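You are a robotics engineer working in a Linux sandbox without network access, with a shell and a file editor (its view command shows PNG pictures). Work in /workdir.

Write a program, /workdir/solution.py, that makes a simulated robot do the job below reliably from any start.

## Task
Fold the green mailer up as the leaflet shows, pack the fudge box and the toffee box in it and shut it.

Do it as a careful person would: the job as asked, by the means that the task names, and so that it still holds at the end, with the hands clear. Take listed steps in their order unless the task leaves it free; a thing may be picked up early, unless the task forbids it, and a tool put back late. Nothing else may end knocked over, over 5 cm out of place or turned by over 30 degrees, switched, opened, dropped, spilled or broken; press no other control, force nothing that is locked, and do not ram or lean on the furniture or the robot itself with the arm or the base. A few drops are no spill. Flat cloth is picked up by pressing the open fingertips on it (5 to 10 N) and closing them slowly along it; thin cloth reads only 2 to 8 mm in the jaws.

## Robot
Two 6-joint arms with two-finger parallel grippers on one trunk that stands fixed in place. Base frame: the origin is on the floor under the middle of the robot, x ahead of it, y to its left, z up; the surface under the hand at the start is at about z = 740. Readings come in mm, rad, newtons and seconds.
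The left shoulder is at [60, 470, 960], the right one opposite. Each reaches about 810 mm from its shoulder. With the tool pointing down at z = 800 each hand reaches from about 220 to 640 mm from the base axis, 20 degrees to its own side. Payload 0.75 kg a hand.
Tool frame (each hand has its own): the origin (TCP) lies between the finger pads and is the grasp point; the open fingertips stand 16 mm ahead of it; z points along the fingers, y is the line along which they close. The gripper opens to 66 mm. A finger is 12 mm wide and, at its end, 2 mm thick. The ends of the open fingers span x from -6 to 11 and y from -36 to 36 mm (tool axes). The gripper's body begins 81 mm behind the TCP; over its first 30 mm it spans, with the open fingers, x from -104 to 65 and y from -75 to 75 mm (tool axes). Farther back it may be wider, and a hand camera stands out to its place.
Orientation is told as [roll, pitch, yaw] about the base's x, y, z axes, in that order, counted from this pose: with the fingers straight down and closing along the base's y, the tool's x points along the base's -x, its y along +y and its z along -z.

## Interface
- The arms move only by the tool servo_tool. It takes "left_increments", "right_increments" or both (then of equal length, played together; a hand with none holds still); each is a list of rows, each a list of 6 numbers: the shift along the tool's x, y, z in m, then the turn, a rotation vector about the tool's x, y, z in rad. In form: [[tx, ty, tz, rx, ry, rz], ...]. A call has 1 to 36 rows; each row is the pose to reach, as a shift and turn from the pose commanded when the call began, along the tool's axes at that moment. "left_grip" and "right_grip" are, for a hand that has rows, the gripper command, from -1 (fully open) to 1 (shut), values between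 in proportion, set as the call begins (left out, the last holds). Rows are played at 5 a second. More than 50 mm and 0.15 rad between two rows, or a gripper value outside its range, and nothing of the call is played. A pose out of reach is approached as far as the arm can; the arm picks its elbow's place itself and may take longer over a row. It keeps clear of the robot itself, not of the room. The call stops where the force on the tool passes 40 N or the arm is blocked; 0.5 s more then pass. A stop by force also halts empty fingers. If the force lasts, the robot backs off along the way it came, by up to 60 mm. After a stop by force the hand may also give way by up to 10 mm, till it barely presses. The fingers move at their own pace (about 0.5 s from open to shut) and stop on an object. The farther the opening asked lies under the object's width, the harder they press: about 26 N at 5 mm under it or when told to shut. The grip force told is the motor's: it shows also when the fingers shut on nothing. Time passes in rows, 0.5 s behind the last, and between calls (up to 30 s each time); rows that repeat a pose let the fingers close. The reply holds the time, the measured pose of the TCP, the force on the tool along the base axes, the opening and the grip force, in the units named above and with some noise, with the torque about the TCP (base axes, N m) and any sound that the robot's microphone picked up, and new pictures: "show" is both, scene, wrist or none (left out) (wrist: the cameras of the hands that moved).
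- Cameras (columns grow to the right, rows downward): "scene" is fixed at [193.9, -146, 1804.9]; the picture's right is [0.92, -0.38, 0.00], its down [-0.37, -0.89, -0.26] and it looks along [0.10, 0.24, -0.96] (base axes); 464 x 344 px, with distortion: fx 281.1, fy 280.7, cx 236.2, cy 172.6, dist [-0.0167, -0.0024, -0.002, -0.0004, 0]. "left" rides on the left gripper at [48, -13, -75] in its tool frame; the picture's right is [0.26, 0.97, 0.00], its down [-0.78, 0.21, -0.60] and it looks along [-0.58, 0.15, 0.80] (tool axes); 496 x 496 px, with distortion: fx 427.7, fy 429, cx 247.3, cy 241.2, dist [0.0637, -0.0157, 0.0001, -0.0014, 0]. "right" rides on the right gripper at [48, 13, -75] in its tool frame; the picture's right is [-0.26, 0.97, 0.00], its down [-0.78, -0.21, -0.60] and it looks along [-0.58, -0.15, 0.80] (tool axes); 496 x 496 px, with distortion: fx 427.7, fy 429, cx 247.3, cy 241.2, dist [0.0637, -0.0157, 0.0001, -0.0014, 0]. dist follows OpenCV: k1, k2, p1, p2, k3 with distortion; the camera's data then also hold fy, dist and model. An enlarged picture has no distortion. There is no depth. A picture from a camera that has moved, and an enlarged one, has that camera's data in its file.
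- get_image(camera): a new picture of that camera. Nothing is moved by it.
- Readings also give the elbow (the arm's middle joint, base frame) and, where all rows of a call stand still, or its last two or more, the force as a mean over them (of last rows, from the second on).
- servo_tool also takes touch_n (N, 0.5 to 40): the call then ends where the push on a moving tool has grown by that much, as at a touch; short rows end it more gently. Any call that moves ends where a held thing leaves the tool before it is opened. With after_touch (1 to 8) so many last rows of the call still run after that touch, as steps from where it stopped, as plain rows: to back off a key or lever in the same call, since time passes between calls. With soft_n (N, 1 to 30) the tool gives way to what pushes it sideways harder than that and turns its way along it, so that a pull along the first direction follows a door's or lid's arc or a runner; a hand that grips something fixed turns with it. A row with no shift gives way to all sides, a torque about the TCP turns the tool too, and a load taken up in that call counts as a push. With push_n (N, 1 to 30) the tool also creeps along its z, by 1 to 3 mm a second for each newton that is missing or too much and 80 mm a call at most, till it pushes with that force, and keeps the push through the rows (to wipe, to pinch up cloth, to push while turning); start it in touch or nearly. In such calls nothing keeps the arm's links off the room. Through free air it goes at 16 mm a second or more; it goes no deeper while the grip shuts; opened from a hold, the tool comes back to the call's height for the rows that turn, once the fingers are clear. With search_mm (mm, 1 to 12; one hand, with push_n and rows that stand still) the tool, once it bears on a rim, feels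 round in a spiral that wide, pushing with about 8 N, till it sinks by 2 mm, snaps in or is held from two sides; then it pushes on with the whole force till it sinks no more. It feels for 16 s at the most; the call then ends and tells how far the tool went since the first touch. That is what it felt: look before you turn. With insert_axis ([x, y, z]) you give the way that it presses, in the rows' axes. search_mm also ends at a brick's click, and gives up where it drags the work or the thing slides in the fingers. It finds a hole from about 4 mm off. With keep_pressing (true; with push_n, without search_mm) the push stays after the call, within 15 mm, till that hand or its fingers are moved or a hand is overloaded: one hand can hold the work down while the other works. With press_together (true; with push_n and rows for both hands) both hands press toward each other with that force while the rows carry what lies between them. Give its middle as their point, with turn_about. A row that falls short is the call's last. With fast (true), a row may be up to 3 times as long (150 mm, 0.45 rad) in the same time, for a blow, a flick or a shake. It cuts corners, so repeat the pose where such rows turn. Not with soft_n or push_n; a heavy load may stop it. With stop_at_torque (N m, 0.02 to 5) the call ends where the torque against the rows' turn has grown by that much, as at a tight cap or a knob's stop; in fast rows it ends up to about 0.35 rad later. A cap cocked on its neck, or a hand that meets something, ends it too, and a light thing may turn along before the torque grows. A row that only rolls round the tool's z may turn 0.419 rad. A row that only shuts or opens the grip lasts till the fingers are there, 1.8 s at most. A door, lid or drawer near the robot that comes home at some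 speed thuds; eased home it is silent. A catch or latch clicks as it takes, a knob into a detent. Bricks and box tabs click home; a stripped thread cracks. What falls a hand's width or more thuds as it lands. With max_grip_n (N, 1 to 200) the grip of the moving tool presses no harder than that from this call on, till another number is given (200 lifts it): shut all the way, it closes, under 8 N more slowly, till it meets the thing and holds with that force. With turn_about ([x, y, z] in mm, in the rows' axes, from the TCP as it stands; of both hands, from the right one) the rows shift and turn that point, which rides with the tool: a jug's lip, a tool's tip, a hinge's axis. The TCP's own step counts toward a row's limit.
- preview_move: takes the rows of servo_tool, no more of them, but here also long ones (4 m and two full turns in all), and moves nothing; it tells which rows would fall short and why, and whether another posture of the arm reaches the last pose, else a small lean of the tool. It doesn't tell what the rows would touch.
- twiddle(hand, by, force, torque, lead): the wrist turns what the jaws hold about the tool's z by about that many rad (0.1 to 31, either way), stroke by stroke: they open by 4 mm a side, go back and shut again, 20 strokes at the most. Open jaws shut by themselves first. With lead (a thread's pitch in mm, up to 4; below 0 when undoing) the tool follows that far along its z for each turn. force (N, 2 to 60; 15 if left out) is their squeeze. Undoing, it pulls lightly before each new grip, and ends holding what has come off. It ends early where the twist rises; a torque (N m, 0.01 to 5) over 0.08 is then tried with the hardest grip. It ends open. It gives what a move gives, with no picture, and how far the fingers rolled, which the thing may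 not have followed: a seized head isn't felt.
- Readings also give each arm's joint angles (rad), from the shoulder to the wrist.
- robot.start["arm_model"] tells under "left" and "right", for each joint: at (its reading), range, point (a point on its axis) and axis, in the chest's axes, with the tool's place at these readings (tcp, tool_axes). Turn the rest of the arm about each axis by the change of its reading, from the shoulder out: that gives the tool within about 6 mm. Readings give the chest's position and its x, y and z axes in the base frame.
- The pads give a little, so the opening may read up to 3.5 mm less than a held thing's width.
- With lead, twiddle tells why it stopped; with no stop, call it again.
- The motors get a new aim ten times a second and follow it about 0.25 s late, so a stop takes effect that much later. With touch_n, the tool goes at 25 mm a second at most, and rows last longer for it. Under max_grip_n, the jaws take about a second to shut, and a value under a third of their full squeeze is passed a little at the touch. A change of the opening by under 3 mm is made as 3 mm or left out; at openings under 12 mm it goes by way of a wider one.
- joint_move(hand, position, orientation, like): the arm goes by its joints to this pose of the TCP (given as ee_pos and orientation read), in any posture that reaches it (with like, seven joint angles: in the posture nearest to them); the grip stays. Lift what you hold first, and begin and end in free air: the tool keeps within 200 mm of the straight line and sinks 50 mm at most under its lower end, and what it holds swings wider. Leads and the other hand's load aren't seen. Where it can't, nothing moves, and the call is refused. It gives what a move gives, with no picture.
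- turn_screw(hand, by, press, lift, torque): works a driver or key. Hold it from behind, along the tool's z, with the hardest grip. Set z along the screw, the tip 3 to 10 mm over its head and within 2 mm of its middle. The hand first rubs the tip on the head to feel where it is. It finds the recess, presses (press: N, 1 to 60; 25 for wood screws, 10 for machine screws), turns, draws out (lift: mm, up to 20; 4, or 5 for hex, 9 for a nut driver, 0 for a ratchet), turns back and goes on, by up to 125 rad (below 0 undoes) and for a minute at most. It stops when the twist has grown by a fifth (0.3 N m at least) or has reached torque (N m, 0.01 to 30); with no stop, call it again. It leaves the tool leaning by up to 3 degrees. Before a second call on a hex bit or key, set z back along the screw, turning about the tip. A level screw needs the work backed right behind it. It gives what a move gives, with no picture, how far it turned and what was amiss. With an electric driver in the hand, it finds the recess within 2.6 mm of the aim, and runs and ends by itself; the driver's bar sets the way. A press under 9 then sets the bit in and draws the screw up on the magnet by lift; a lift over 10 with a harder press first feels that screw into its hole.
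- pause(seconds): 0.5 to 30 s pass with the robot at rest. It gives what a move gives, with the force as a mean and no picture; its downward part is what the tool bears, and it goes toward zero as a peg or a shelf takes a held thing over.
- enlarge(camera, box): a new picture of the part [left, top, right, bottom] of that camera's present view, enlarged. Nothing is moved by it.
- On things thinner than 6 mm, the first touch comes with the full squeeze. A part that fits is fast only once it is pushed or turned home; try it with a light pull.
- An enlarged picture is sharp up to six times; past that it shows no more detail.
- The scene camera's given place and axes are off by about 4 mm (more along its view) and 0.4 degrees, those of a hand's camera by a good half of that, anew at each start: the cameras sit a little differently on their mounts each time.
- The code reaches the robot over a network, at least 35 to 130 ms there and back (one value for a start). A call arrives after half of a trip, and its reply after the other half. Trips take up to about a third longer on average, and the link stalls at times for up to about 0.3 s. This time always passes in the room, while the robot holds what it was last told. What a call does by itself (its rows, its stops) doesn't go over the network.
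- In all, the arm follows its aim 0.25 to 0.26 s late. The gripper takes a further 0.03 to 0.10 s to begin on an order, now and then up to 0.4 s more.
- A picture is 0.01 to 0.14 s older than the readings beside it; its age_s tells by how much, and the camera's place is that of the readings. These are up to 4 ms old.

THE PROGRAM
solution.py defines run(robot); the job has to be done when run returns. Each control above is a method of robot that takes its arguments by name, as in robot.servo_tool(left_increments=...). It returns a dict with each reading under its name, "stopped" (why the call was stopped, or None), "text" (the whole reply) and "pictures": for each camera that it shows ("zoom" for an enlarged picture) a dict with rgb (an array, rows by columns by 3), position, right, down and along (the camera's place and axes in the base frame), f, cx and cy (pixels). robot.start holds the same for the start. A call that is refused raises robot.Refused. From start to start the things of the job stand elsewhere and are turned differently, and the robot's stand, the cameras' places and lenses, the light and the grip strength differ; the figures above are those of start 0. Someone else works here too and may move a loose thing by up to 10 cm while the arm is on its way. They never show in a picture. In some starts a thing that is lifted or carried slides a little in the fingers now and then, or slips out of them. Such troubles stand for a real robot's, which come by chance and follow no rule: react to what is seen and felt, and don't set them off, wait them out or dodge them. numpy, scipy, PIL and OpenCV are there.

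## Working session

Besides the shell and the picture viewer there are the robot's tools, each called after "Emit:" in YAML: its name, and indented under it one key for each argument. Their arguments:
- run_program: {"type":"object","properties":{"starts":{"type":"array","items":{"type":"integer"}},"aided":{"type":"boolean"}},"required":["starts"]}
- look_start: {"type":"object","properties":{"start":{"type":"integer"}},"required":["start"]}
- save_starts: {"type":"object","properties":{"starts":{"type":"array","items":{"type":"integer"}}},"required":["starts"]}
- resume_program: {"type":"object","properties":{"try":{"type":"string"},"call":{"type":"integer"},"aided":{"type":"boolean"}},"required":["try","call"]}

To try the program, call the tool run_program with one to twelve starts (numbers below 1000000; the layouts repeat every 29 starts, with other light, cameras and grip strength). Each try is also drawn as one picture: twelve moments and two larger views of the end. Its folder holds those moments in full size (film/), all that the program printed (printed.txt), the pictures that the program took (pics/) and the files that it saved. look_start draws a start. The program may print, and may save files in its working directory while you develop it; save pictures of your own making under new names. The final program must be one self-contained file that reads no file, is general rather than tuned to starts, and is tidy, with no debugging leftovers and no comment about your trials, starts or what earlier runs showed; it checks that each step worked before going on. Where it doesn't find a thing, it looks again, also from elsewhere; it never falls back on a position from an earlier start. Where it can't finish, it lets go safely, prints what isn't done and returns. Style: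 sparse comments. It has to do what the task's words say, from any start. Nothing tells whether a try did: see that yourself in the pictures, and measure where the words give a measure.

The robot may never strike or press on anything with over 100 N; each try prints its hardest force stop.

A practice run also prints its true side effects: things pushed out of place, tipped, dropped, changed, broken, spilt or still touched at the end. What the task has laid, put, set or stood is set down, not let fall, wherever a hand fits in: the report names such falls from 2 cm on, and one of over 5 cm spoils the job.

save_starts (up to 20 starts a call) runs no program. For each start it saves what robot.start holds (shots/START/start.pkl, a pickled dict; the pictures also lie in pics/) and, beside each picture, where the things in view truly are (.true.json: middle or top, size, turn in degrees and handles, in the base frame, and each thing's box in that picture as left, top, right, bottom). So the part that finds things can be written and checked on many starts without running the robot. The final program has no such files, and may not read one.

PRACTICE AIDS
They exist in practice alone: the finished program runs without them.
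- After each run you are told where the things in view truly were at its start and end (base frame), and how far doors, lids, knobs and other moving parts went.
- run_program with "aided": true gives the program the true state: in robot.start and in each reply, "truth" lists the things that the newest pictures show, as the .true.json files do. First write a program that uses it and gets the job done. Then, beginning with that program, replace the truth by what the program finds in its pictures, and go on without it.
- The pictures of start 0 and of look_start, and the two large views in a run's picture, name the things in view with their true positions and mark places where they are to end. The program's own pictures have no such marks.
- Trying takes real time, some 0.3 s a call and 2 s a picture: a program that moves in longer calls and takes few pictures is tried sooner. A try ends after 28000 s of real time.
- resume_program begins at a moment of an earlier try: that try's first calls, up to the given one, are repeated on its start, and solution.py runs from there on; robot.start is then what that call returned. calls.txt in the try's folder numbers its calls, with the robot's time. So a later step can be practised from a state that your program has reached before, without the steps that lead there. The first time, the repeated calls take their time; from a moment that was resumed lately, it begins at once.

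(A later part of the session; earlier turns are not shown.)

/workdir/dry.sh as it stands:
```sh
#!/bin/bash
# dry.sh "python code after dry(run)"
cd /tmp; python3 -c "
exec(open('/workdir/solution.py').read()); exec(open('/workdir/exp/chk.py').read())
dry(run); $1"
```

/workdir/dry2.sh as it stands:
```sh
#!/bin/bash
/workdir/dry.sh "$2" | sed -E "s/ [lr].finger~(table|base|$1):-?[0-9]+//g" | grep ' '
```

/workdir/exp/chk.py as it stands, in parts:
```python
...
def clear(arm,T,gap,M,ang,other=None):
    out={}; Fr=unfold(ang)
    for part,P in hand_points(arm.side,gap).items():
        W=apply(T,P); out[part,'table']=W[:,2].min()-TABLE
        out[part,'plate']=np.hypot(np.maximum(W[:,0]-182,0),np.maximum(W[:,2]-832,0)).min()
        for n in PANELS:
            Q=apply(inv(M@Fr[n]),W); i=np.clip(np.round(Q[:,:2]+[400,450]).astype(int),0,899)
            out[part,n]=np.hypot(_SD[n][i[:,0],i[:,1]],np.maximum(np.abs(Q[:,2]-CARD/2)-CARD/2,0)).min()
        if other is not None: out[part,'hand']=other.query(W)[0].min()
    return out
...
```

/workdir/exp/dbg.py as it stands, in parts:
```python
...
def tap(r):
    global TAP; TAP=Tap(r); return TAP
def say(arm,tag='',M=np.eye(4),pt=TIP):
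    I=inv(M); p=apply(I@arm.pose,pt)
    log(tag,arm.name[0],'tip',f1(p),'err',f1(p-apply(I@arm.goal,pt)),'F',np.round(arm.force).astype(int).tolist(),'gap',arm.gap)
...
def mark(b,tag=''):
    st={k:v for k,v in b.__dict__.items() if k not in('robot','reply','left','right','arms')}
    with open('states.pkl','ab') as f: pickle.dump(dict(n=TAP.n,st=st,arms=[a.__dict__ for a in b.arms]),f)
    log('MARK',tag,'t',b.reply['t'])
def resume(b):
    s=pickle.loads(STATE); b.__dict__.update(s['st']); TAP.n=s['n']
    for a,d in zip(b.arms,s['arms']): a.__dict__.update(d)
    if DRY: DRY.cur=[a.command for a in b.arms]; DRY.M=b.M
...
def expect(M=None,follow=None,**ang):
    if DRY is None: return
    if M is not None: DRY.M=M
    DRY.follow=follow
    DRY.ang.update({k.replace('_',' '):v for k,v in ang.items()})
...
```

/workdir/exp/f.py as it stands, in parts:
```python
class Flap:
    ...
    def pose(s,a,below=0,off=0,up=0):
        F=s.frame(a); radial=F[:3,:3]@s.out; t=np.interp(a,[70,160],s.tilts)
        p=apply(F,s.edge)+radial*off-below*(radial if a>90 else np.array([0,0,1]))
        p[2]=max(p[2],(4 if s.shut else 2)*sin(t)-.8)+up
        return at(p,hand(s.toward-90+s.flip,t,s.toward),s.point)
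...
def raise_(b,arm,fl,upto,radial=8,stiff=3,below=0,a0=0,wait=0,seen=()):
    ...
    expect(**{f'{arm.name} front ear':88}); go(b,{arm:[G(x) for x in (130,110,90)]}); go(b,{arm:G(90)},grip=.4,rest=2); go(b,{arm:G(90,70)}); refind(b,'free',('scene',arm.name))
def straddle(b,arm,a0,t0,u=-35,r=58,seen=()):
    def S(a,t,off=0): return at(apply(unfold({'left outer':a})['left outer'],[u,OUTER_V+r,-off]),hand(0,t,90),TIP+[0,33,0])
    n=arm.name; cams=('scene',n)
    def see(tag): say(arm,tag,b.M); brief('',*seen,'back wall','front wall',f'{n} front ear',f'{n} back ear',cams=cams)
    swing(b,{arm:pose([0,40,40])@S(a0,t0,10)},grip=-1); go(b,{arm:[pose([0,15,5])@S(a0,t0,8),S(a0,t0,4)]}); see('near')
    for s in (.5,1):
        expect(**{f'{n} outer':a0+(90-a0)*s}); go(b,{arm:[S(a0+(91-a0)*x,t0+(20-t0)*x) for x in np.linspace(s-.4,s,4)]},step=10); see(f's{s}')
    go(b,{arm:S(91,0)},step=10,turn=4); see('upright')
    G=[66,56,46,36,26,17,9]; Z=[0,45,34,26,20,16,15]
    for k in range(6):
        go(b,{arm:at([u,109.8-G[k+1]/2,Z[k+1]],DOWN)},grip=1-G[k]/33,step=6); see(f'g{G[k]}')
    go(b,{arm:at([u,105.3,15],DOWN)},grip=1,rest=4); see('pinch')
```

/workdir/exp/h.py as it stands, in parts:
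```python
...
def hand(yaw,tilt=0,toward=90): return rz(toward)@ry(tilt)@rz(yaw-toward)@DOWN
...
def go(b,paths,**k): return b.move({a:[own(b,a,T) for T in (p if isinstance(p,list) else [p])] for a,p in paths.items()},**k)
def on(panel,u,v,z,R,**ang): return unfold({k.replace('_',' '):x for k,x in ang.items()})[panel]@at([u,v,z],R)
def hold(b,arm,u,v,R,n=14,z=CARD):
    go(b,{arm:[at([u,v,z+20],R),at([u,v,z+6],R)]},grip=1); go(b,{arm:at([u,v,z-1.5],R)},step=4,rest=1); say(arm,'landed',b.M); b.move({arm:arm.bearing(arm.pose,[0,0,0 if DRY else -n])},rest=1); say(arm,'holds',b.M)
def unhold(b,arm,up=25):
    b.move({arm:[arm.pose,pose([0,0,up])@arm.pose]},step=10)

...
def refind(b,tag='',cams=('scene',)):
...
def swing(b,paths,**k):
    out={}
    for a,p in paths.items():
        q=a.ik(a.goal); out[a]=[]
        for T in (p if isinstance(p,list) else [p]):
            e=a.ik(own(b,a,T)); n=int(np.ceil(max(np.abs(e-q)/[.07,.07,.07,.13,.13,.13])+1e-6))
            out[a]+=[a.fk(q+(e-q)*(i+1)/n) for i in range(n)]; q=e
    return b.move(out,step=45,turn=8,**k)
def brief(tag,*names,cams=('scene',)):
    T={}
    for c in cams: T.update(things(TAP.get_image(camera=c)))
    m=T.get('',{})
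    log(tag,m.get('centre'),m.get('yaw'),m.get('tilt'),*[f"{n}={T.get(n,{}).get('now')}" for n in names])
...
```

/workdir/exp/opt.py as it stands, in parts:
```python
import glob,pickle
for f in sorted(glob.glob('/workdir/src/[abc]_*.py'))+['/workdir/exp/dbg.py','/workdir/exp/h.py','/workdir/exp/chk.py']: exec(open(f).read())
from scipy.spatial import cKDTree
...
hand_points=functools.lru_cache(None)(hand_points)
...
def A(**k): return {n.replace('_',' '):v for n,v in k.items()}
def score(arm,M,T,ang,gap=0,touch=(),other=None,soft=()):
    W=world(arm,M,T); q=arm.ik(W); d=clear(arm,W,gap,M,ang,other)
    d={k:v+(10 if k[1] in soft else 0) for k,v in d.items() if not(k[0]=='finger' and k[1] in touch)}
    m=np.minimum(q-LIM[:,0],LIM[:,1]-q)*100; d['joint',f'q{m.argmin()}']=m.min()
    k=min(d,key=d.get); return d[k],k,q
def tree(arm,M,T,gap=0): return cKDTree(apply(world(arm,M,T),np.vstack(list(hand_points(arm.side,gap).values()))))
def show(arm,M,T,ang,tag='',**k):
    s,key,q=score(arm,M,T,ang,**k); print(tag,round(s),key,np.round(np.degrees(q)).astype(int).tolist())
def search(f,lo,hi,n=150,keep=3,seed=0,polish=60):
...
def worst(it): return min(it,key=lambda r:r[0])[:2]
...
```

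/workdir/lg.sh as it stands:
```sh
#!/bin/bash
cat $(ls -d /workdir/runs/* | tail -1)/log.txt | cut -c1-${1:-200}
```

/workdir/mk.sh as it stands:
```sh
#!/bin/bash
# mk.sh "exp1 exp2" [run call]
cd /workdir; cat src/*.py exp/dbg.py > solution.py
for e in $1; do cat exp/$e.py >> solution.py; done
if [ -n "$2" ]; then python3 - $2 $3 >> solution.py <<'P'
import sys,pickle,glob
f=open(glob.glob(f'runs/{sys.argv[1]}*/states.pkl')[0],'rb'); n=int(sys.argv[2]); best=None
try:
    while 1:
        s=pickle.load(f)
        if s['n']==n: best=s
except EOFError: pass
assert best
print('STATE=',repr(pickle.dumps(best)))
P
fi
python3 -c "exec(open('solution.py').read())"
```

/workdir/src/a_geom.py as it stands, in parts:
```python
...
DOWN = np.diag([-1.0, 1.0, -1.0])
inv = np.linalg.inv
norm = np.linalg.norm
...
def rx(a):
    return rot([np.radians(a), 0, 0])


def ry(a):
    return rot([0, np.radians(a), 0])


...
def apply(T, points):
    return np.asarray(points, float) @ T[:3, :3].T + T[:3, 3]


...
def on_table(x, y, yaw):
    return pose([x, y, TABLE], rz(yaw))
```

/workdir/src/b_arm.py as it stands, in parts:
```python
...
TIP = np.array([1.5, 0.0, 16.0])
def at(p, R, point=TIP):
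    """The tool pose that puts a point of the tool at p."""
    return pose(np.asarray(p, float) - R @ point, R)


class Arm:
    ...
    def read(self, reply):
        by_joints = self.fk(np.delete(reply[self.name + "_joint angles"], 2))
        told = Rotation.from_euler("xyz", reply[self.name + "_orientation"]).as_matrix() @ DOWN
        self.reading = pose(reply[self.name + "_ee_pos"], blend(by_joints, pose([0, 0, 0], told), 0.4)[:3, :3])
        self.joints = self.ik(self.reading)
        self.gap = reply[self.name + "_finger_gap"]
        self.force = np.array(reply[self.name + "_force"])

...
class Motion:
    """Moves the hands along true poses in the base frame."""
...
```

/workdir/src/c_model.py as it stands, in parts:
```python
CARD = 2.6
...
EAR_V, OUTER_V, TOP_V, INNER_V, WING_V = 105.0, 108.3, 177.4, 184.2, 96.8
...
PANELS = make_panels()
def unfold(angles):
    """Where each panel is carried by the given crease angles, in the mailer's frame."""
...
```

```bash
cd /workdir
cat > /tmp/s1.py <<'E'
exec(open('/workdir/exp/opt.py').read())
M=on_table(405,0,0)
W=[(at([-35,109.8,61],hand(0,25,90),TIP+[0,25,0]),50,47),(at([-35,109.8,61],DOWN,TIP+[0,25,0]),50,100),(at([-35,109.8,38],DOWN,TIP+[0,22,0]),45,135),(at([-35,105.3,13],DOWN),9,180)]
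def f(x):
    hk=at([x[0],x[1],CARD],hand(*x[2:5])); t=tree(R,M,hk); out=[]
    base=A(back=80,front=84,right_back_ear=88,right_front_ear=88,left_wing=10,right_wing=10,right_outer=90,right_top=90,right_inner=90)
    for T,g,s in W:
        P=apply(M@T,np.vstack(list(hand_points(1,g).values()))); out.append((t.query(P)[0].min()*.6,'hand'))
    out.append(score(R,M,hk,dict(base,**{'left outer':90,'left top':90,'left inner':90}),touch=('base','table')))
    return worst(out)
search(f,[-25,20,-230,0,30,],[30,55,110,30,180],n=250,keep=5,polish=90)
for b_ in (75,82,88):
  for u in (-30,-36,-42):
    print(b_,u,worst([score(L,M,pose([u+35,0,0])@T,A(back=b_,lid=2,front=84,left_wing=10),gap=g) for T,g,s in W]))
E
python3 /tmp/s1.py
```

```text
[-17, 51, 90, 5, 51] 15.1 hand
[-2, 50, 95, 6, 155] 15.3 hand
[-1, 32, 110, 14, 116] 14.5 ('rail', 'lid')
[-4, 52, 88, 7, 165] 15.5 hand
[-13, 52, 91, 3, 143] 15.6 hand
75 -30 (np.float64(1.9672102044950976), ('big', 'left wing'))
75 -36 (np.float64(7.72461336911615), ('big', 'left wing'))
75 -42 (np.float64(7.4731143141425145), ('finger', 'front'))
82 -30 (np.float64(0.0), ('big', 'left wing'))
82 -36 (np.float64(0.0), ('big', 'left wing'))
82 -42 (np.float64(0.0), ('big', 'left wing'))
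88 -30 (np.float64(0.0), ('big', 'left wing'))
88 -36 (np.float64(0.0), ('big', 'left wing'))
88 -42 (np.float64(0.0), ('big', 'left wing'))
```

```bash
cd /workdir && cat > /tmp/s1.py <<'E'
exec(open('/workdir/exp/opt.py').read())
M=on_table(405,0,0)
def W(u,l): return [(at([u,109.8,61],ry(-l)@hand(0,25,90),TIP+[0,25,0]),50),(at([u,109.8,61],ry(-l)@DOWN,TIP+[0,25,0]),50),(at([u,109.8,38],ry(-l)@DOWN,TIP+[0,22,0]),45),(at([u,109.8,26],ry(-l)@DOWN,TIP+[0,17,0]),35),(at([u,105.3,13],ry(-l)@DOWN),9)]
for u,l in ((-30,10),(-25,14),(-20,17),(-15,20),(-10,20),(-5,22)):
    print(u,l,[worst([score(L,M,T,A(back=b_,lid=2,front=f_,left_wing=10),gap=g,touch=('base',)) for T,g in W(u,l)]) for b_,f_ in ((80,84),(88,90))])
show(L,M,at([-20,210,40],ry(-17)@hand(0,50,90),TIP+[0,-25,0]),A(back=80,front=84),gap=50,touch=('table','left inner'))
E
python3 /tmp/s1.py | sed 's/np.float64//g'
```

```text
-30 10 [((6.529753536246217), ('finger', 'front')), ((0.0), ('big', 'left wing'))]
-25 14 [((5.673742592255504), ('joint', 'q4')), ((0.0), ('big', 'left wing'))]
-20 17 [((-0.20942775137749448), ('joint', 'q4')), ((-0.20942775137749448), ('joint', 'q4'))]
-15 20 [((-6.050049198440716), ('joint', 'q4')), ((-6.050049198440716), ('joint', 'q4'))]
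-10 20 [((-5.251860286340146), ('joint', 'q4')), ((-5.251860286340146), ('joint', 'q4'))]
-5 22 [((-8.851091006339523), ('joint', 'q4')), ((-8.851091006339523), ('joint', 'q4'))]
 18 ('rail', 'table') [15, 33, 130, 104, 46, -90]
```

```bash
cd /workdir && python3 - <<'E'
s=open('exp/f.py').read()
s=s[:s.index('def straddle')]
s=s.replace("np.interp(a,[70,160],s.tilts)","np.interp(a,[50,110],s.tilts)")
s+='''
def straddle(b,arm,u=-28,lean=12,g=40,seen=()):
    def H(t): return hand(0,t,90)@ry(-lean)
    def S(t,z=55,g=g): return at([u,109.8,z],H(t),TIP+[0,g/2,0])
    up=apply(inv(unfold({'left outer':90})['left outer'])@S(50),TIP-[0,g/2,0])
    def U(a,out=0):
        k=13*max(0,1-a/70); return at(apply(unfold({'left outer':a})['left outer'],up+[0,k,k])+[0,out,0],H(50),TIP-[0,g/2,0])
    n=arm.name; cams=('scene',n)
    def see(tag): say(arm,tag,b.M); brief('',*seen,'back wall','front wall',f'{n} front ear',f'{n} back ear',cams=cams)
    swing(b,{arm:pose([0,55,40])@U(0)},grip=1-g/33); go(b,{arm:[U(0,50),U(0,15),U(0)]},step=10); see('near')
    for a in (30,60,90):
        expect(**{f'{n} outer':a}); go(b,{arm:[U(x) for x in np.linspace(a-24,a,5)]},step=10); see(f'a{a}')
    for t in (25,0):
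        expect(**{f'{n} top':70,f'{n} inner':30-t}); go(b,{arm:[S(x) for x in np.linspace(t+20,t,5)]},step=10); see(f't{t}')
    G=[g,g,33,25,17,9]; Z=[55,42,30,21,15,13]
    for k in range(5):
        go(b,{arm:S(0,Z[k+1],G[k+1])},grip=1-G[k]/33,step=5); see(f'g{G[k]}')
    go(b,{arm:S(0,13,9)},grip=1,rest=4); see('pinch')
HE=hand(90,6,140)
'''
open('exp/f.py','w').write(s)
E
cat > exp/x16.py <<'E'
def run(robot):
    b=Motion(tap(robot)); L,R=b.arms; resume(b); expect(back=75,front=84,left_back_ear=86,left_front_ear=87,right_back_ear=85,right_front_ear=87)
    A_,H=R,L; n=A_.name; seen=[f'{n} outer wall',f'{n} wall top',f'{n} inner wall']
    unhold(b,H,100); swing(b,{H:[at([-40,120,130],hand(-150,14,123)),at([-40,120,130],HE),at([-5,46,110],HE)]}); hold(b,H,-5,46,HE,16)
    fl=Flap(['left top','left inner'],(0,250.5),(0,1),180,tilts=(8,22))
    raise_(b,A_,fl,110,4,3,below=8,seen=seen); refind(b,'free',('scene',n)); mark(b)
    go(b,{A_:at([-30,260,110],hand(-170,15,90))})
    straddle(b,A_,seen=seen); mark(b)
E
./mk.sh "h f x16" 034 164 && ./dry2.sh 'R(inner|top|outer)' 'draw([-75,-45,-30,-1])'| cut -c1-220
```

```text
1 l.rail~Lfront ear:4 l.big~front:11 l.cam~Lback ear:10
32 r.finger~Rfront ear:1
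35 r.finger~Rfront ear:1
53 r.finger~Rfront ear:2
56 r.finger~Rfront ear:0
time 53.80000000000001 calls 58
```

View /workdir/pics/z.png

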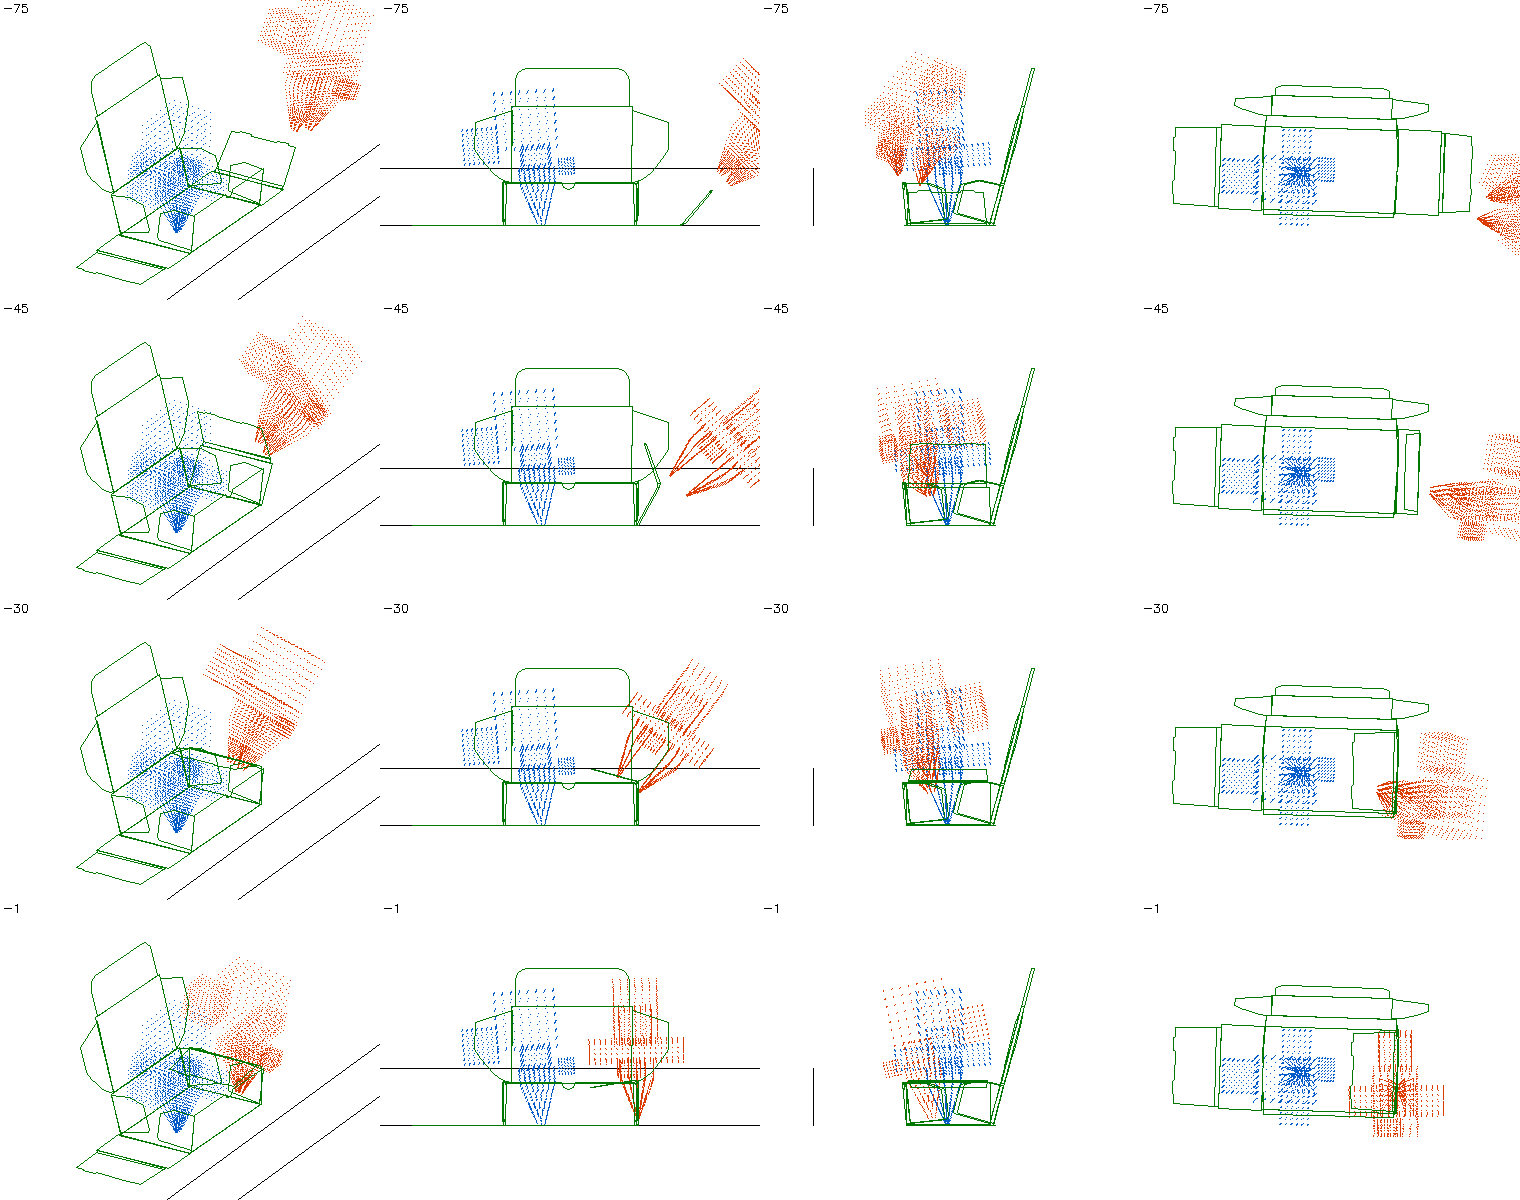

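Emit:
resume_program:
  try: "034_start16"
  call: 164
  aided: true

```text
start 16: the program ran to its end; ended at 372 s after 58 calls; force stops 0; side effects: xmas box is still touched; xmas box right front ear is still touched; picture: runs/036_start16/film.png
truly, at the start (base frame, mm): green mailer middle [292.0, -4.0, 741.0], turned -86.0 degrees; fudge box middle [381.0, 320.0, 751.0], turned -11.0 degrees; green mailer inside top [296.0, -3.0, 743.0], turned -86.0 degrees; toffee box middle [325.0, -384.0, 750.0], turned -127.0 degrees; green mailer left outer wall middle [283.0, 139.0, 741.0], turned to 0.0 degrees (shut 90.0, open 0.0); green mailer left back ear middle [383.0, 137.0, 741.0], turned to 0.0 degrees (shut 90.0, open 0.0); green mailer left wall top middle [280.0, 177.0, 741.0], turned to 0.0 degrees (shut 90.0, open 0.0); green mailer left inner wall middle [278.0, 214.0, 741.0], turned to 0.0 degrees (shut 90.0, open 0.0); green mailer left front ear middle [184.0, 125.0, 741.0], turned to -0.0 degrees (shut 90.0, open 0.0); green mailer back wall middle [392.0, 3.0, 741.0], turned to -0.0 degrees (shut 90.0, open 0.0); green mailer left lid wing middle [485.0, 131.0, 741.0], turned to 0.0 degrees (shut 90.0, open 0.0); green mailer right wall top middle [303.0, -184.0, 741.0], turned to 0.0 degrees (shut 90.0, open 0.0); green mailer right outer wall middle [300.0, -146.0, 741.0], turned to 0.0 degrees (shut 90.0, open 0.0); green mailer right inner wall middle [305.0, -221.0, 741.0], turned to 0.0 degrees (shut 90.0, open 0.0); green mailer right back ear middle [399.0, -132.0, 741.0], turned to 0.0 degrees (shut 90.0, open 0.0); green mailer right front ear middle [200.0, -145.0, 741.0], turned to -0.0 degrees (shut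 90.0, open 0.0)
truly, at the end (base frame, mm): green mailer middle [402.0, 7.0, 742.0], turned -91.0 degrees; fudge box middle [381.0, 320.0, 751.0], turned -11.0 degrees; green mailer inside top [406.0, 7.0, 744.0], turned -91.0 degrees; toffee box middle [325.0, -384.0, 750.0], turned -127.0 degrees; green mailer right front ear middle [359.0, -98.0, 780.0], turned to 88.4 degrees (shut 90.0, open 0.0); green mailer right outer wall middle [399.0, -136.0, 746.0], turned to 5.8 degrees (shut 90.0, open 0.0); green mailer left front ear middle [363.0, 114.0, 778.0], turned to 88.2 degrees (shut 90.0, open 0.0); green mailer right back ear middle [446.0, -102.0, 783.0], turned to 83.7 degrees (shut 90.0, open 0.0); green mailer right wall top middle [399.0, -171.0, 754.0], turned to 71.8 degrees (shut 90.0, open 0.0); green mailer front wall middle [331.0, 8.0, 776.0], turned to 82.3 degrees (shut 90.0, open 0.0); green mailer right inner wall middle [398.0, -175.0, 791.0], turned to 6.5 degrees (shut 90.0, open 0.0); green mailer left back ear middle [451.0, 113.0, 781.0], turned to 86.1 degrees (shut 90.0, open 0.0); green mailer back wall middle [478.0, 5.0, 776.0], turned to 74.7 degrees (shut 90.0, open 0.0); green mailer left outer wall middle [405.0, 150.0, 741.0], turned to 0.3 degrees (shut 90.0, open 0.0); green mailer lid middle [502.0, 6.0, 872.0], turned to 2.2 degrees (shut 90.0, open 0.0); green mailer right lid wing middle [499.0, -117.0, 874.0], turned to 0.1 degrees (shut 90.0, open 0.0)
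truly, parts that move: green mailer left outer wall turns from 90 (shut) to 0 (open) degrees: 0 at the start, 0 to 0.3 on the way, 0.3 at the end; green mailer left back ear turns from 90 (shut) to 0 (open) degrees: 0 at the start, 0 to 86.2 on the way, 86.1 at the end; green mailer left wall top turns from 90 (shut) to 0 (open) degrees: 0 at the start, 0 to 0 on the way, 0 at the end; green mailer left inner wall turns from 90 (shut) to 0 (open) degrees: 0 at the start, 0 to 0 on the way, -0 at the end; green mailer left front ear turns from 90 (shut) to 0 (open) degrees: -0 at the start, -0 to 88.2 on the way, 88.2 at the end; green mailer back wall turns from 90 (shut) to 0 (open) degrees: -0 at the start, -0 to 74.7 on the way, 74.7 at the end; green mailer left lid wing turns from 90 (shut) to 0 (open) degrees: 0 at the start, 0 to 10.5 on the way, 10.5 at the end; green mailer right wall top turns from 90 (shut) to 0 (open) degrees: 0 at the start, 0 to 126 on the way, 71.8 at the end
```

```bash
cd /workdir && ./lg.sh 220 | sed 's/right //g; s/ wall//g'
```

```text
#169 landed l tip [-4.8, 45.9, 2.8] err [0.2, -0.1, 1.7] F [2, -2, 5] gap 0.0
#170 holds l tip [-4.7, 46.1, 2.6] err [9.4, -10.7, 21.1] F [0, 0, 16] gap 0.0
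#173 arc38 r tip [0.1, -171.5, 45.6] err [1.6, -6.5, -1.4] F [-3, -8, -4] gap 66.0
#175  [402.0, 6.0, 741.0] -91.0 0 outer=-0.0 top=19.1 inner=13.5
#176 arc70 r tip [-0.5, -138.2, 74.3] err [2.7, -0.3, 1.2] F [2, -1, -3] gap 65.8
#178  [402.0, 7.0, 741.0] -91.0 0 outer=10.4 top=33.6 inner=19.8
#179 arc110 r tip [-2.2, -101.6, 82.0] err [2.3, -1.3, 0.1] F [-4, -6, 3] gap 65.8
#181  [402.0, 7.0, 741.0] -91.0 0 outer=9.7 top=77.7 inner=19.3
#184 free ([402.0, 7.0, 741.0], -1.0, 0) F 83 B 75 lid 2 tk - |L fe 88 be 86 w 0,-,- wg - |R fe 87 be 84 w 1,36,7 wg 0
#184    M [402.2, 6.5] -1.1
#184 MARK  t 344.0
#187 near r tip [-28.1, -218.4, 22.4] err [-0.1, 0.1, -0.8] F [-5, -4, 5] gap 39.4
#189  [402.0, 7.0, 741.0] -91.0 0 outer=2.0 top=46.8 inner=9.2 back=74.7 front=83.4 front ear=87.2 back ear=83.7
#190 a30 r tip [-29.6, -184.9, 57.5] err [-1.6, -0.1, -1.7] F [-1, -4, -6] gap 39.4
#192  [402.0, 7.0, 741.0] -91.0 0 outer=13.1 top=69.1 inner=13.8 back=74.7 front=83.4 front ear=87.2 back ear=83.7
#193 a60 r tip [-27.2, -141.8, 71.5] err [0.8, -0.1, -2.2] F [-5, -3, 3] gap 39.4
#195  [402.0, 7.0, 741.0] -91.0 0 outer=19.2 top=91.4 inner=16.7 back=74.7 front=83.4 front ear=87.2 back ear=83.7
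#196 a90 r tip [-27.9, -96.6, 69.9] err [0.1, 0.4, -0.5] F [-4, -5, 4] gap 39.6
#198  [402.0, 7.0, 741.0] -91.0 0 outer=12.7 top=124.8 inner=15.4 back=74.7 front=83.4 front ear=88.6 back ear=88.7
#199 t25 r tip [-27.4, -92.1, 63.0] err [0.6, -0.4, -0.5] F [-6, -6, 2] gap 39.4
#201  [402.0, 7.0, 741.0] -91.0 0 outer=6.8 top=126.0 inner=14.7 back=74.7 front=83.4 front ear=87.2 back ear=83.8
#202 t0 r tip [-27.3, -90.5, 54.8] err [0.7, -0.7, -0.2] F [-4, -8, 1] gap 39.6
#204  [402.0, 7.0, 741.0] -91.0 0 outer=6.1 top=125.4 inner=14.5 back=74.7 front=83.4 front ear=87.2 back ear=83.7
#205 g40 r tip [-28.2, -91.3, 40.8] err [-0.2, -1.5, -1.2] F [1, 0, 4] gap 39.4
#207  [402.0, 7.0, 741.0] -91.0 0 outer=5.8 top=71.8 inner=6.5 back=74.7 front=83.4 front ear=87.2 back ear=83.7
#208 g40 r tip [-26.5, -93.3, 29.4] err [1.5, 0.0, -0.6] F [1, 2, 3] gap 39.4
#210  [402.0, 7.0, 741.0] -91.0 0 outer=5.8 top=71.8 inner=6.5 back=74.7 front=83.4 front ear=87.2 back ear=83.7
#211 g33 r tip [-26.8, -97.4, 20.5] err [1.2, -0.1, -0.5] F [1, 3, 3] gap 32.5
#213  [402.0, 7.0, 741.0] -91.0 0 outer=5.8 top=71.8 inner=6.5 back=74.7 front=83.4 front ear=87.2 back ear=83.7
#214 g25 r tip [-24.3, -102.6, 14.7] err [3.7, -1.3, -0.3] F [0, 2, 2] gap 24.4
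#216  [402.0, 7.0, 741.0] -91.0 0 outer=5.8 top=71.8 inner=6.5 back=74.7 front=83.4 front ear=87.2 back ear=83.7
#217 g17 r tip [-27.2, -106.0, 12.0] err [0.8, -0.7, -1.0] F [6, 8, -4] gap 17.6
#219  [402.0, 7.0, 741.0] -91.0 0 outer=5.8 top=71.8 inner=6.5 back=74.7 front=83.4 front ear=87.2 back ear=83.7
#220 pinch r tip [-26.9, -103.6, 13.9] err [1.1, 1.7, 0.9] F [-3, -4, -3] gap 1.9
#222  [402.0, 7.0, 742.0] -91.0 0 outer=5.8 top=71.8 inner=6.5 back=74.7 front=82.3 front ear=88.4 back ear=83.7
#222 MARK  t 372.0
```

```bash
cd /workdir
python3 - <<'E'
s=open('exp/f.py').read()
s=s[:s.index('def straddle')]
s+='''
def grip_raise(b,arm,u=-35,s0=40,upto=62,seen=()):
    def G(a,s,r=46): return on('left inner',u,INNER_V+r,1.3,rx(-90)@DOWN,left_outer=a,left_top=s*.8,left_inner=s*.2)
    n=arm.name; cams=('scene',n)
    def see(tag): say(arm,tag,b.M); brief('',*seen,cams=cams)
    swing(b,{arm:G(0,s0,115)},grip=-.3); go(b,{arm:G(0,s0)},step=15); go(b,{arm:G(0,s0)},grip=1,rest=3); see('gripped')
    for a0,a1 in ((0,upto/2),(upto/2,upto)):
        expect(**{f'{n} outer':a1}); go(b,{arm:[G(a,s0-a/6) for a in np.linspace(a0,a1,6)[1:]]},step=12); see(f'a{a1}')
    expect(**{f'{n} outer':28}); go(b,{arm:[G(a,s0-8) for a in np.linspace(upto,30,5)[1:]]},step=15); go(b,{arm:G(30,s0-8)},grip=0,rest=2); go(b,{arm:G(30,s0-8,110)})
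def straddle(b,arm,u=-28,lean=12,g=44,a0=20,seen=()):
    def H(t): return hand(0,t,90)@ry(-lean)
    def S(t,z=55,g=g): return at([u,109.8,z],H(t),TIP+[0,g/2,0])
    def U(a,out=0): return at(apply(unfold({'left outer':a})['left outer'],[u,OUTER_V+54,-.2])+[0,out,0],H(np.interp(a,[20,90],[62,45])),TIP+[0,g/2,0])
    n=arm.name; cams=('scene',n)
    def see(tag): say(arm,tag,b.M); brief('',*seen,'back wall','front wall',f'{n} front ear',f'{n} back ear',cams=cams)
    swing(b,{arm:pose([0,85,25])@U(a0)},grip=1-g/33); go(b,{arm:[U(a0-8,70),U(a0-8,15),U(a0-5)]},step=10); see('near')
    for a in (55,90):
        expect(**{f'{n} outer':a}); go(b,{arm:[U(x) for x in np.linspace(a-30,a,5)]},step=10); see(f'a{a}')
    for t in (22,0):
        expect(**{f'{n} top':70,f'{n} inner':30-t}); go(b,{arm:[S(x) for x in np.linspace(t+18,t,4)]},step=10); see(f't{t}')
    G=[g,g,35,26,17,9]; Z=[55,42,30,21,15,13]
    for k in range(5):
        go(b,{arm:S(0,Z[k+1],G[k+1])},grip=1-G[k]/33,step=5); see(f'g{G[k]}')
    go(b,{arm:S(0,13,9)},grip=1,rest=4); see('pinch')
HE=hand(90,6,140)
'''
open('exp/f.py','w').write(s)
E
cat > exp/x16.py <<'E'
def run(robot):
    b=Motion(tap(robot)); L,R=b.arms; resume(b); expect(back=75,front=84,left_back_ear=86,left_front_ear=87,right_back_ear=85,right_front_ear=87,right_top=36,right_inner=7)
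    A_,H=R,L; n=A_.name; seen=[f'{n} outer wall',f'{n} wall top',f'{n} inner wall']
    go(b,{A_:at([-30,260,110],hand(-170,15,90))})
    grip_raise(b,A_,seen=seen); refind(b,'free',('scene',n)); mark(b)
    straddle(b,A_,seen=seen); mark(b)
E
./mk.sh "h f x16" 036 184 && ./dry2.sh 'R(inner|top|outer)' | cut -c1-220
```

```text
19 r.rail~table:5
25 r.finger~Rfront ear:1
28 r.finger~Rfront ear:1
46 r.finger~Rfront ear:2
49 r.finger~Rfront ear:0
time 38.7 calls 51
```

Emit:
resume_program:
  try: "036_start16"
  call: 184
  aided: true

```text
start 16: the program ran to its end; ended at 387 s after 51 calls; force stops 1, the hardest at 40 N; side effects: xmas box right side is still touched; xmas box right roll is still touched; xmas box right inner is still touched; picture: runs/037_start16/film.png
truly, at the start (base frame, mm): green mailer middle [292.0, -4.0, 741.0], turned -86.0 degrees; fudge box middle [381.0, 320.0, 751.0], turned -11.0 degrees; green mailer inside top [296.0, -3.0, 743.0], turned -86.0 degrees; toffee box middle [325.0, -384.0, 750.0], turned -127.0 degrees; green mailer left outer wall middle [283.0, 139.0, 741.0], turned to 0.0 degrees (shut 90.0, open 0.0); green mailer left back ear middle [383.0, 137.0, 741.0], turned to 0.0 degrees (shut 90.0, open 0.0); green mailer left wall top middle [280.0, 177.0, 741.0], turned to 0.0 degrees (shut 90.0, open 0.0); green mailer left inner wall middle [278.0, 214.0, 741.0], turned to 0.0 degrees (shut 90.0, open 0.0); green mailer left front ear middle [184.0, 125.0, 741.0], turned to -0.0 degrees (shut 90.0, open 0.0); green mailer back wall middle [392.0, 3.0, 741.0], turned to -0.0 degrees (shut 90.0, open 0.0); green mailer left lid wing middle [485.0, 131.0, 741.0], turned to 0.0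 degrees (shut 90.0, open 0.0); green mailer right wall top middle [303.0, -184.0, 741.0], turned to 0.0 degrees (shut 90.0, open 0.0); green mailer right outer wall middle [300.0, -146.0, 741.0], turned to 0.0 degrees (shut 90.0, open 0.0); green mailer right inner wall middle [305.0, -221.0, 741.0], turned to 0.0 degrees (shut 90.0, open 0.0); green mailer right back ear middle [399.0, -132.0, 741.0], turned to 0.0 degrees (shut 90.0, open 0.0); green mailer right front ear middle [200.0, -145.0, 741.0], turned to -0.0 degrees (shut 90.0, open 0.0)
truly, at the end (base frame, mm): green mailer middle [406.0, 69.0, 741.0], turned -92.0 degrees; fudge box middle [381.0, 356.0, 751.0], turned -2.0 degrees; green mailer inside top [410.0, 69.0, 743.0], turned -92.0 degrees; toffee box middle [325.0, -387.0, 750.0], turned -128.0 degrees; green mailer right wall top middle [398.0, -106.0, 764.0], turned to 69.8 degrees (shut 90.0, open 0.0); green mailer right inner wall middle [398.0, -106.0, 801.0], turned to 4.9 degrees (shut 90.0, open 0.0); green mailer right outer wall middle [400.0, -72.0, 751.0], turned to 15.8 degrees (shut 90.0, open 0.0); green mailer front wall middle [335.0, 72.0, 776.0], turned to 83.4 degrees (shut 90.0, open 0.0); green mailer right front ear middle [361.0, -36.0, 778.0], turned to 86.6 degrees (shut 90.0, open 0.0); green mailer back wall middle [482.0, 66.0, 775.0], turned to 73.8 degrees (shut 90.0, open 0.0); green mailer right back ear middle [448.0, -41.0, 782.0], turned to 83.2 degrees (shut 90.0, open 0.0); green mailer left back ear middle [457.0, 174.0, 782.0], turned to 85.6 degrees (shut 90.0, open 0.0); green mailer lid middle [507.0, 65.0, 871.0], turned to 1.8 degrees (shut 90.0, open 0.0); green mailer left outer wall middle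 [411.0, 212.0, 741.0], turned to -0.0 degrees (shut 90.0, open 0.0); green mailer right lid wing middle [503.0, -58.0, 872.0], turned to 0.1 degrees (shut 90.0, open 0.0); green mailer left wall top middle [413.0, 250.0, 742.0], turned to 0.0 degrees (shut 90.0, open 0.0)
truly, parts that move: green mailer left outer wall turns from 90 (shut) to 0 (open) degrees: 0 at the start, 0 to 0.2 on the way, -0 at the end; green mailer left back ear turns from 90 (shut) to 0 (open) degrees: 0 at the start, 0 to 86.2 on the way, 85.6 at the end; green mailer left wall top turns from 90 (shut) to 0 (open) degrees: 0 at the start, 0 to 0 on the way, 0 at the end; green mailer left inner wall turns from 90 (shut) to 0 (open) degrees: 0 at the start, 0 to 0 on the way, -0 at the end; green mailer left front ear turns from 90 (shut) to 0 (open) degrees: -0 at the start, -0 to 88.2 on the way, 87.8 at the end; green mailer back wall turns from 90 (shut) to 0 (open) degrees: -0 at the start, -0 to 74.7 on the way, 73.8 at the end; green mailer left lid wing turns from 90 (shut) to 0 (open) degrees: 0 at the start, 0 to 10.5 on the way, 10.5 at the end; green mailer right wall top turns from 90 (shut) to 0 (open) degrees: 0 at the start, 0 to 77.7 on the way, 69.8 at the end
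```

```bash
cd /workdir && ./lg.sh 220 | sed 's/right //g; s/ wall//g'
```

```text
#188 gripped r tip [-35.2, -215.8, 34.9] err [-0.2, 2.6, 0.5] F [-3, 2, 0] gap 1.8
#190  [402.0, 7.0, 741.0] -91.0 0 outer=0.4 top=32.7 inner=6.1
#191 a31.0 r tip [-37.2, -188.4, 82.7] err [-2.2, 1.5, -2.0] F [1, 4, -11] gap 1.8
#193  [402.0, 7.0, 741.0] -91.0 0 outer=29.3 top=29.9 inner=6.1
#194 a62 r tip [-38.1, -141.2, 111.6] err [-3.1, -1.3, -3.5] F [-10, -9, 0] gap 1.8
#196  [401.0, 6.0, 741.0] -92.0 0 outer=56.7 top=31.3 inner=4.8
#201 free ([401.0, 7.0, 741.0], -1.0, 0) F 83 B 75 lid 2 tk - |L fe 88 be 86 w 0,-,- wg 10 |R fe 87 be 84 w 24,28,5 wg -
#201    M [401.5, 6.5] -1.3
#201 MARK  t 364.4
#203 >> stopped in row 6 (hand): the force on the tool passed its limit at 40 N (the readings are from after the stop); the commanded pose is now the measured one
#203 near r tip [-23.8, -211.2, 41.2] err [0.0, 0.0, 0.0] F [-1, 2, 3] gap 46.9
#205  [402.0, 8.0, 741.0] -91.0 0 outer=10.0 top=35.8 inner=5.2 back=74.7 front=83.4 front ear=87.2 back ear=83.7
#206 a55 r tip [-30.6, -134.3, 69.9] err [-2.6, -6.9, 7.5] F [0, -2, -7] gap 44.1
#208  [405.0, 22.0, 742.0] -93.0 0 outer=38.2 top=34.2 inner=5.9 back=74.4 front=83.4 front ear=87.0 back ear=83.5
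#209 a90 r tip [-30.6, -102.1, 77.6] err [-2.6, -7.8, 6.7] F [-5, -6, 2] gap 44.1
#211  [408.0, 41.0, 742.0] -94.0 0 outer=49.3 top=33.5 inner=4.5 back=74.1 front=83.4 front ear=86.8 back ear=83.4
#212 t22 r tip [-31.8, -96.4, 70.5] err [-3.8, -7.0, 7.3] F [-5, -8, 2] gap 43.9
#214  [408.0, 46.0, 742.0] -95.0 0 outer=44.7 top=35.7 inner=5.3 back=74.1 front=83.4 front ear=86.8 back ear=83.4
#215 t0 r tip [-30.9, -94.9, 63.4] err [-2.9, -7.1, 8.4] F [-4, -8, 1] gap 43.9
#217  [408.0, 46.0, 742.0] -95.0 0 outer=44.1 top=37.5 inner=6.2 back=74.1 front=83.4 front ear=86.8 back ear=83.4
#218 g44 r tip [-31.1, -94.7, 50.7] err [-3.1, -6.9, 8.7] F [1, 1, 3] gap 43.9
#220  [410.0, 57.0, 741.0] -95.0 0 outer=32.8 top=43.0 inner=7.7 back=74.0 front=83.4 front ear=86.8 back ear=83.4
#221 g44 r tip [-29.1, -99.5, 38.2] err [-1.1, -7.2, 8.2] F [1, 1, 4] gap 43.9
#223  [410.0, 58.0, 741.0] -95.0 0 outer=28.3 top=43.9 inner=8.3 back=74.0 front=83.4 front ear=86.8 back ear=83.4
#224 g35 r tip [-29.1, -102.7, 30.5] err [-1.1, -5.9, 9.5] F [1, 1, 4] gap 34.9
#226  [410.0, 59.0, 741.0] -95.0 0 outer=26.5 top=45.8 inner=9.1 back=74.0 front=83.4 front ear=86.8 back ear=83.4
#227 g26 r tip [-28.6, -106.9, 23.9] err [-0.6, -5.6, 8.9] F [0, 1, 5] gap 26.1
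#229  [411.0, 59.0, 741.0] -95.0 0 outer=25.4 top=46.0 inner=8.9 back=73.9 front=83.4 front ear=86.8 back ear=83.3
#230 g17 r tip [-27.4, -108.1, 22.6] err [0.6, -2.8, 9.6] F [1, 4, 3] gap 18.4
#232  [411.0, 60.0, 741.0] -95.0 0 outer=22.0 top=54.8 inner=7.1 back=73.9 front=83.4 front ear=86.8 back ear=83.3
#233 pinch r tip [-26.2, -109.7, 22.2] err [1.8, -4.4, 9.2] F [2, 1, 1] gap 2.2
#235  [406.0, 69.0, 741.0] -92.0 0 outer=15.8 top=69.8 inner=4.9 back=73.8 front=83.4 front ear=86.6 back ear=83.2
#235 MARK  t 386.5
```

```bash
cd /workdir && python3 - <<'E'
s=open('exp/f.py').read()
s=s.replace("H(np.interp(a,[20,90],[62,45]))","H(np.interp(a,[20,90],[52,45]))").replace("a0=20,seen","a0=24,seen").replace("[U(a0-8,70),U(a0-8,15),U(a0-5)]","[U(a0-2,70),U(a0-6,25),U(a0-6)]")
open('exp/f.py','w').write(s)
s=open('exp/chk.py').read()
s=s.replace("        for n in PANELS:\n            Q=","        for k,(B,h) in enumerate(BOXES): out[part,'box%d'%k]=norm(np.maximum(np.abs(apply(inv(B),W))-h,0),axis=1).min()\n        for n in PANELS:\n            Q=")
s="BOXES=[(on_table(381,320,-11),np.array([60,26,22])),(on_table(325,-384,-127),np.array([52.5,24,20]))]\n"+s
open('exp/chk.py','w').write(s)
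E
cat > exp/x16.py <<'E'
def run(robot):
    b=Motion(tap(robot)); L,R=b.arms; resume(b); expect(back=75,front=84,left_back_ear=86,left_front_ear=87,right_back_ear=85,right_front_ear=87,right_top=28,right_inner=5,right_outer=24)
    A_,H=R,L; n=A_.name; seen=[f'{n} outer wall',f'{n} wall top',f'{n} inner wall']
    straddle(b,A_,seen=seen); mark(b)
E
./mk.sh "h f x16" 037 201 && ./dry2.sh 'R(inner|top|outer)' | cut -c1-220
```

```text
2 r.rail~Rinner:5
8 r.finger~Rfront ear:1
11 r.finger~Rfront ear:1
29 r.finger~Rfront ear:2
32 r.finger~Rfront ear:0
time 19.2 calls 34
```

Emit:
resume_program:
  try: "037_start16"
  call: 201
  aided: true

```text
start 16: the program ran to its end; ended at 388 s after 34 calls; force stops 4, the hardest at 52 N; side effects: xmas box is still touched; xmas box right front ear is still touched; xmas box right side is still touched; xmas box right inner is still touched; picture: runs/038_start16/film.png
truly, at the start (base frame, mm): green mailer middle [292.0, -4.0, 741.0], turned -86.0 degrees; fudge box middle [381.0, 320.0, 751.0], turned -11.0 degrees; green mailer inside top [296.0, -3.0, 743.0], turned -86.0 degrees; toffee box middle [325.0, -384.0, 750.0], turned -127.0 degrees; green mailer left outer wall middle [283.0, 139.0, 741.0], turned to 0.0 degrees (shut 90.0, open 0.0); green mailer left back ear middle [383.0, 137.0, 741.0], turned to 0.0 degrees (shut 90.0, open 0.0); green mailer left wall top middle [280.0, 177.0, 741.0], turned to 0.0 degrees (shut 90.0, open 0.0); green mailer left inner wall middle [278.0, 214.0, 741.0], turned to 0.0 degrees (shut 90.0, open 0.0); green mailer left front ear middle [184.0, 125.0, 741.0], turned to -0.0 degrees (shut 90.0, open 0.0); green mailer back wall middle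 [392.0, 3.0, 741.0], turned to -0.0 degrees (shut 90.0, open 0.0); green mailer left lid wing middle [485.0, 131.0, 741.0], turned to 0.0 degrees (shut 90.0, open 0.0); green mailer right wall top middle [303.0, -184.0, 741.0], turned to 0.0 degrees (shut 90.0, open 0.0); green mailer right outer wall middle [300.0, -146.0, 741.0], turned to 0.0 degrees (shut 90.0, open 0.0); green mailer right inner wall middle [305.0, -221.0, 741.0], turned to 0.0 degrees (shut 90.0, open 0.0); green mailer right back ear middle [399.0, -132.0, 741.0], turned to 0.0 degrees (shut 90.0, open 0.0); green mailer right front ear middle [200.0, -145.0, 741.0], turned to -0.0 degrees (shut 90.0, open 0.0)
truly, at the end (base frame, mm): green mailer middle [404.0, 28.0, 742.0], turned -90.0 degrees; fudge box middle [381.0, 320.0, 751.0], turned -11.0 degrees; green mailer inside top [408.0, 28.0, 743.0], turned -90.0 degrees; toffee box middle [325.0, -384.0, 750.0], turned -127.0 degrees; green mailer right wall top middle [404.0, -80.0, 814.0], turned to -1.7 degrees (shut 90.0, open 0.0); green mailer right inner wall middle [404.0, -79.0, 851.0], turned to 3.6 degrees (shut 90.0, open 0.0); green mailer right front ear middle [363.0, -77.0, 778.0], turned to 89.8 degrees (shut 90.0, open 0.0); green mailer right outer wall middle [404.0, -80.0, 776.0], turned to 90.3 degrees (shut 90.0, open 0.0); green mailer front wall middle [332.0, 28.0, 775.0], turned to 82.3 degrees (shut 90.0, open 0.0); green mailer back wall middle [479.0, 28.0, 775.0], turned to 74.6 degrees (shut 90.0, open 0.0); green mailer left front ear middle [362.0, 134.0, 778.0], turned to 87.8 degrees (shut 90.0, open 0.0); green mailer left back ear middle [449.0, 135.0, 782.0], turned to 85.7 degrees (shut 90.0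, open 0.0); green mailer left outer wall middle [403.0, 171.0, 742.0], turned to 0.0 degrees (shut 90.0, open 0.0); green mailer right lid wing middle [504.0, -95.0, 872.0], turned to 0.1 degrees (shut 90.0, open 0.0); green mailer lid middle [503.0, 29.0, 871.0], turned to 2.2 degrees (shut 90.0, open 0.0); green mailer left lid wing middle [498.0, 151.0, 873.0], turned to 10.5 degrees (shut 90.0, open 0.0)
truly, parts that move: green mailer left outer wall turns from 90 (shut) to 0 (open) degrees: 0 at the start, 0 to 0 on the way, 0 at the end; green mailer left back ear turns from 90 (shut) to 0 (open) degrees: 0 at the start, 0 to 86.1 on the way, 85.7 at the end; green mailer left wall top turns from 90 (shut) to 0 (open) degrees: 0 at the start, 0 to 0 on the way, 0 at the end; green mailer left inner wall turns from 90 (shut) to 0 (open) degrees: 0 at the start, 0 to 0 on the way, -0 at the end; green mailer left front ear turns from 90 (shut) to 0 (open) degrees: -0 at the start, -0 to 88.2 on the way, 87.8 at the end; green mailer back wall turns from 90 (shut) to 0 (open) degrees: -0 at the start, -0 to 74.7 on the way, 74.6 at the end; green mailer left lid wing turns from 90 (shut) to 0 (open) degrees: 0 at the start, 0 to 10.5 on the way, 10.5 at the end; green mailer right wall top turns from 90 (shut) to 0 (open) degrees: 0 at the start, -9.5 to 36.5 on the way, -1.7 at the end
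```

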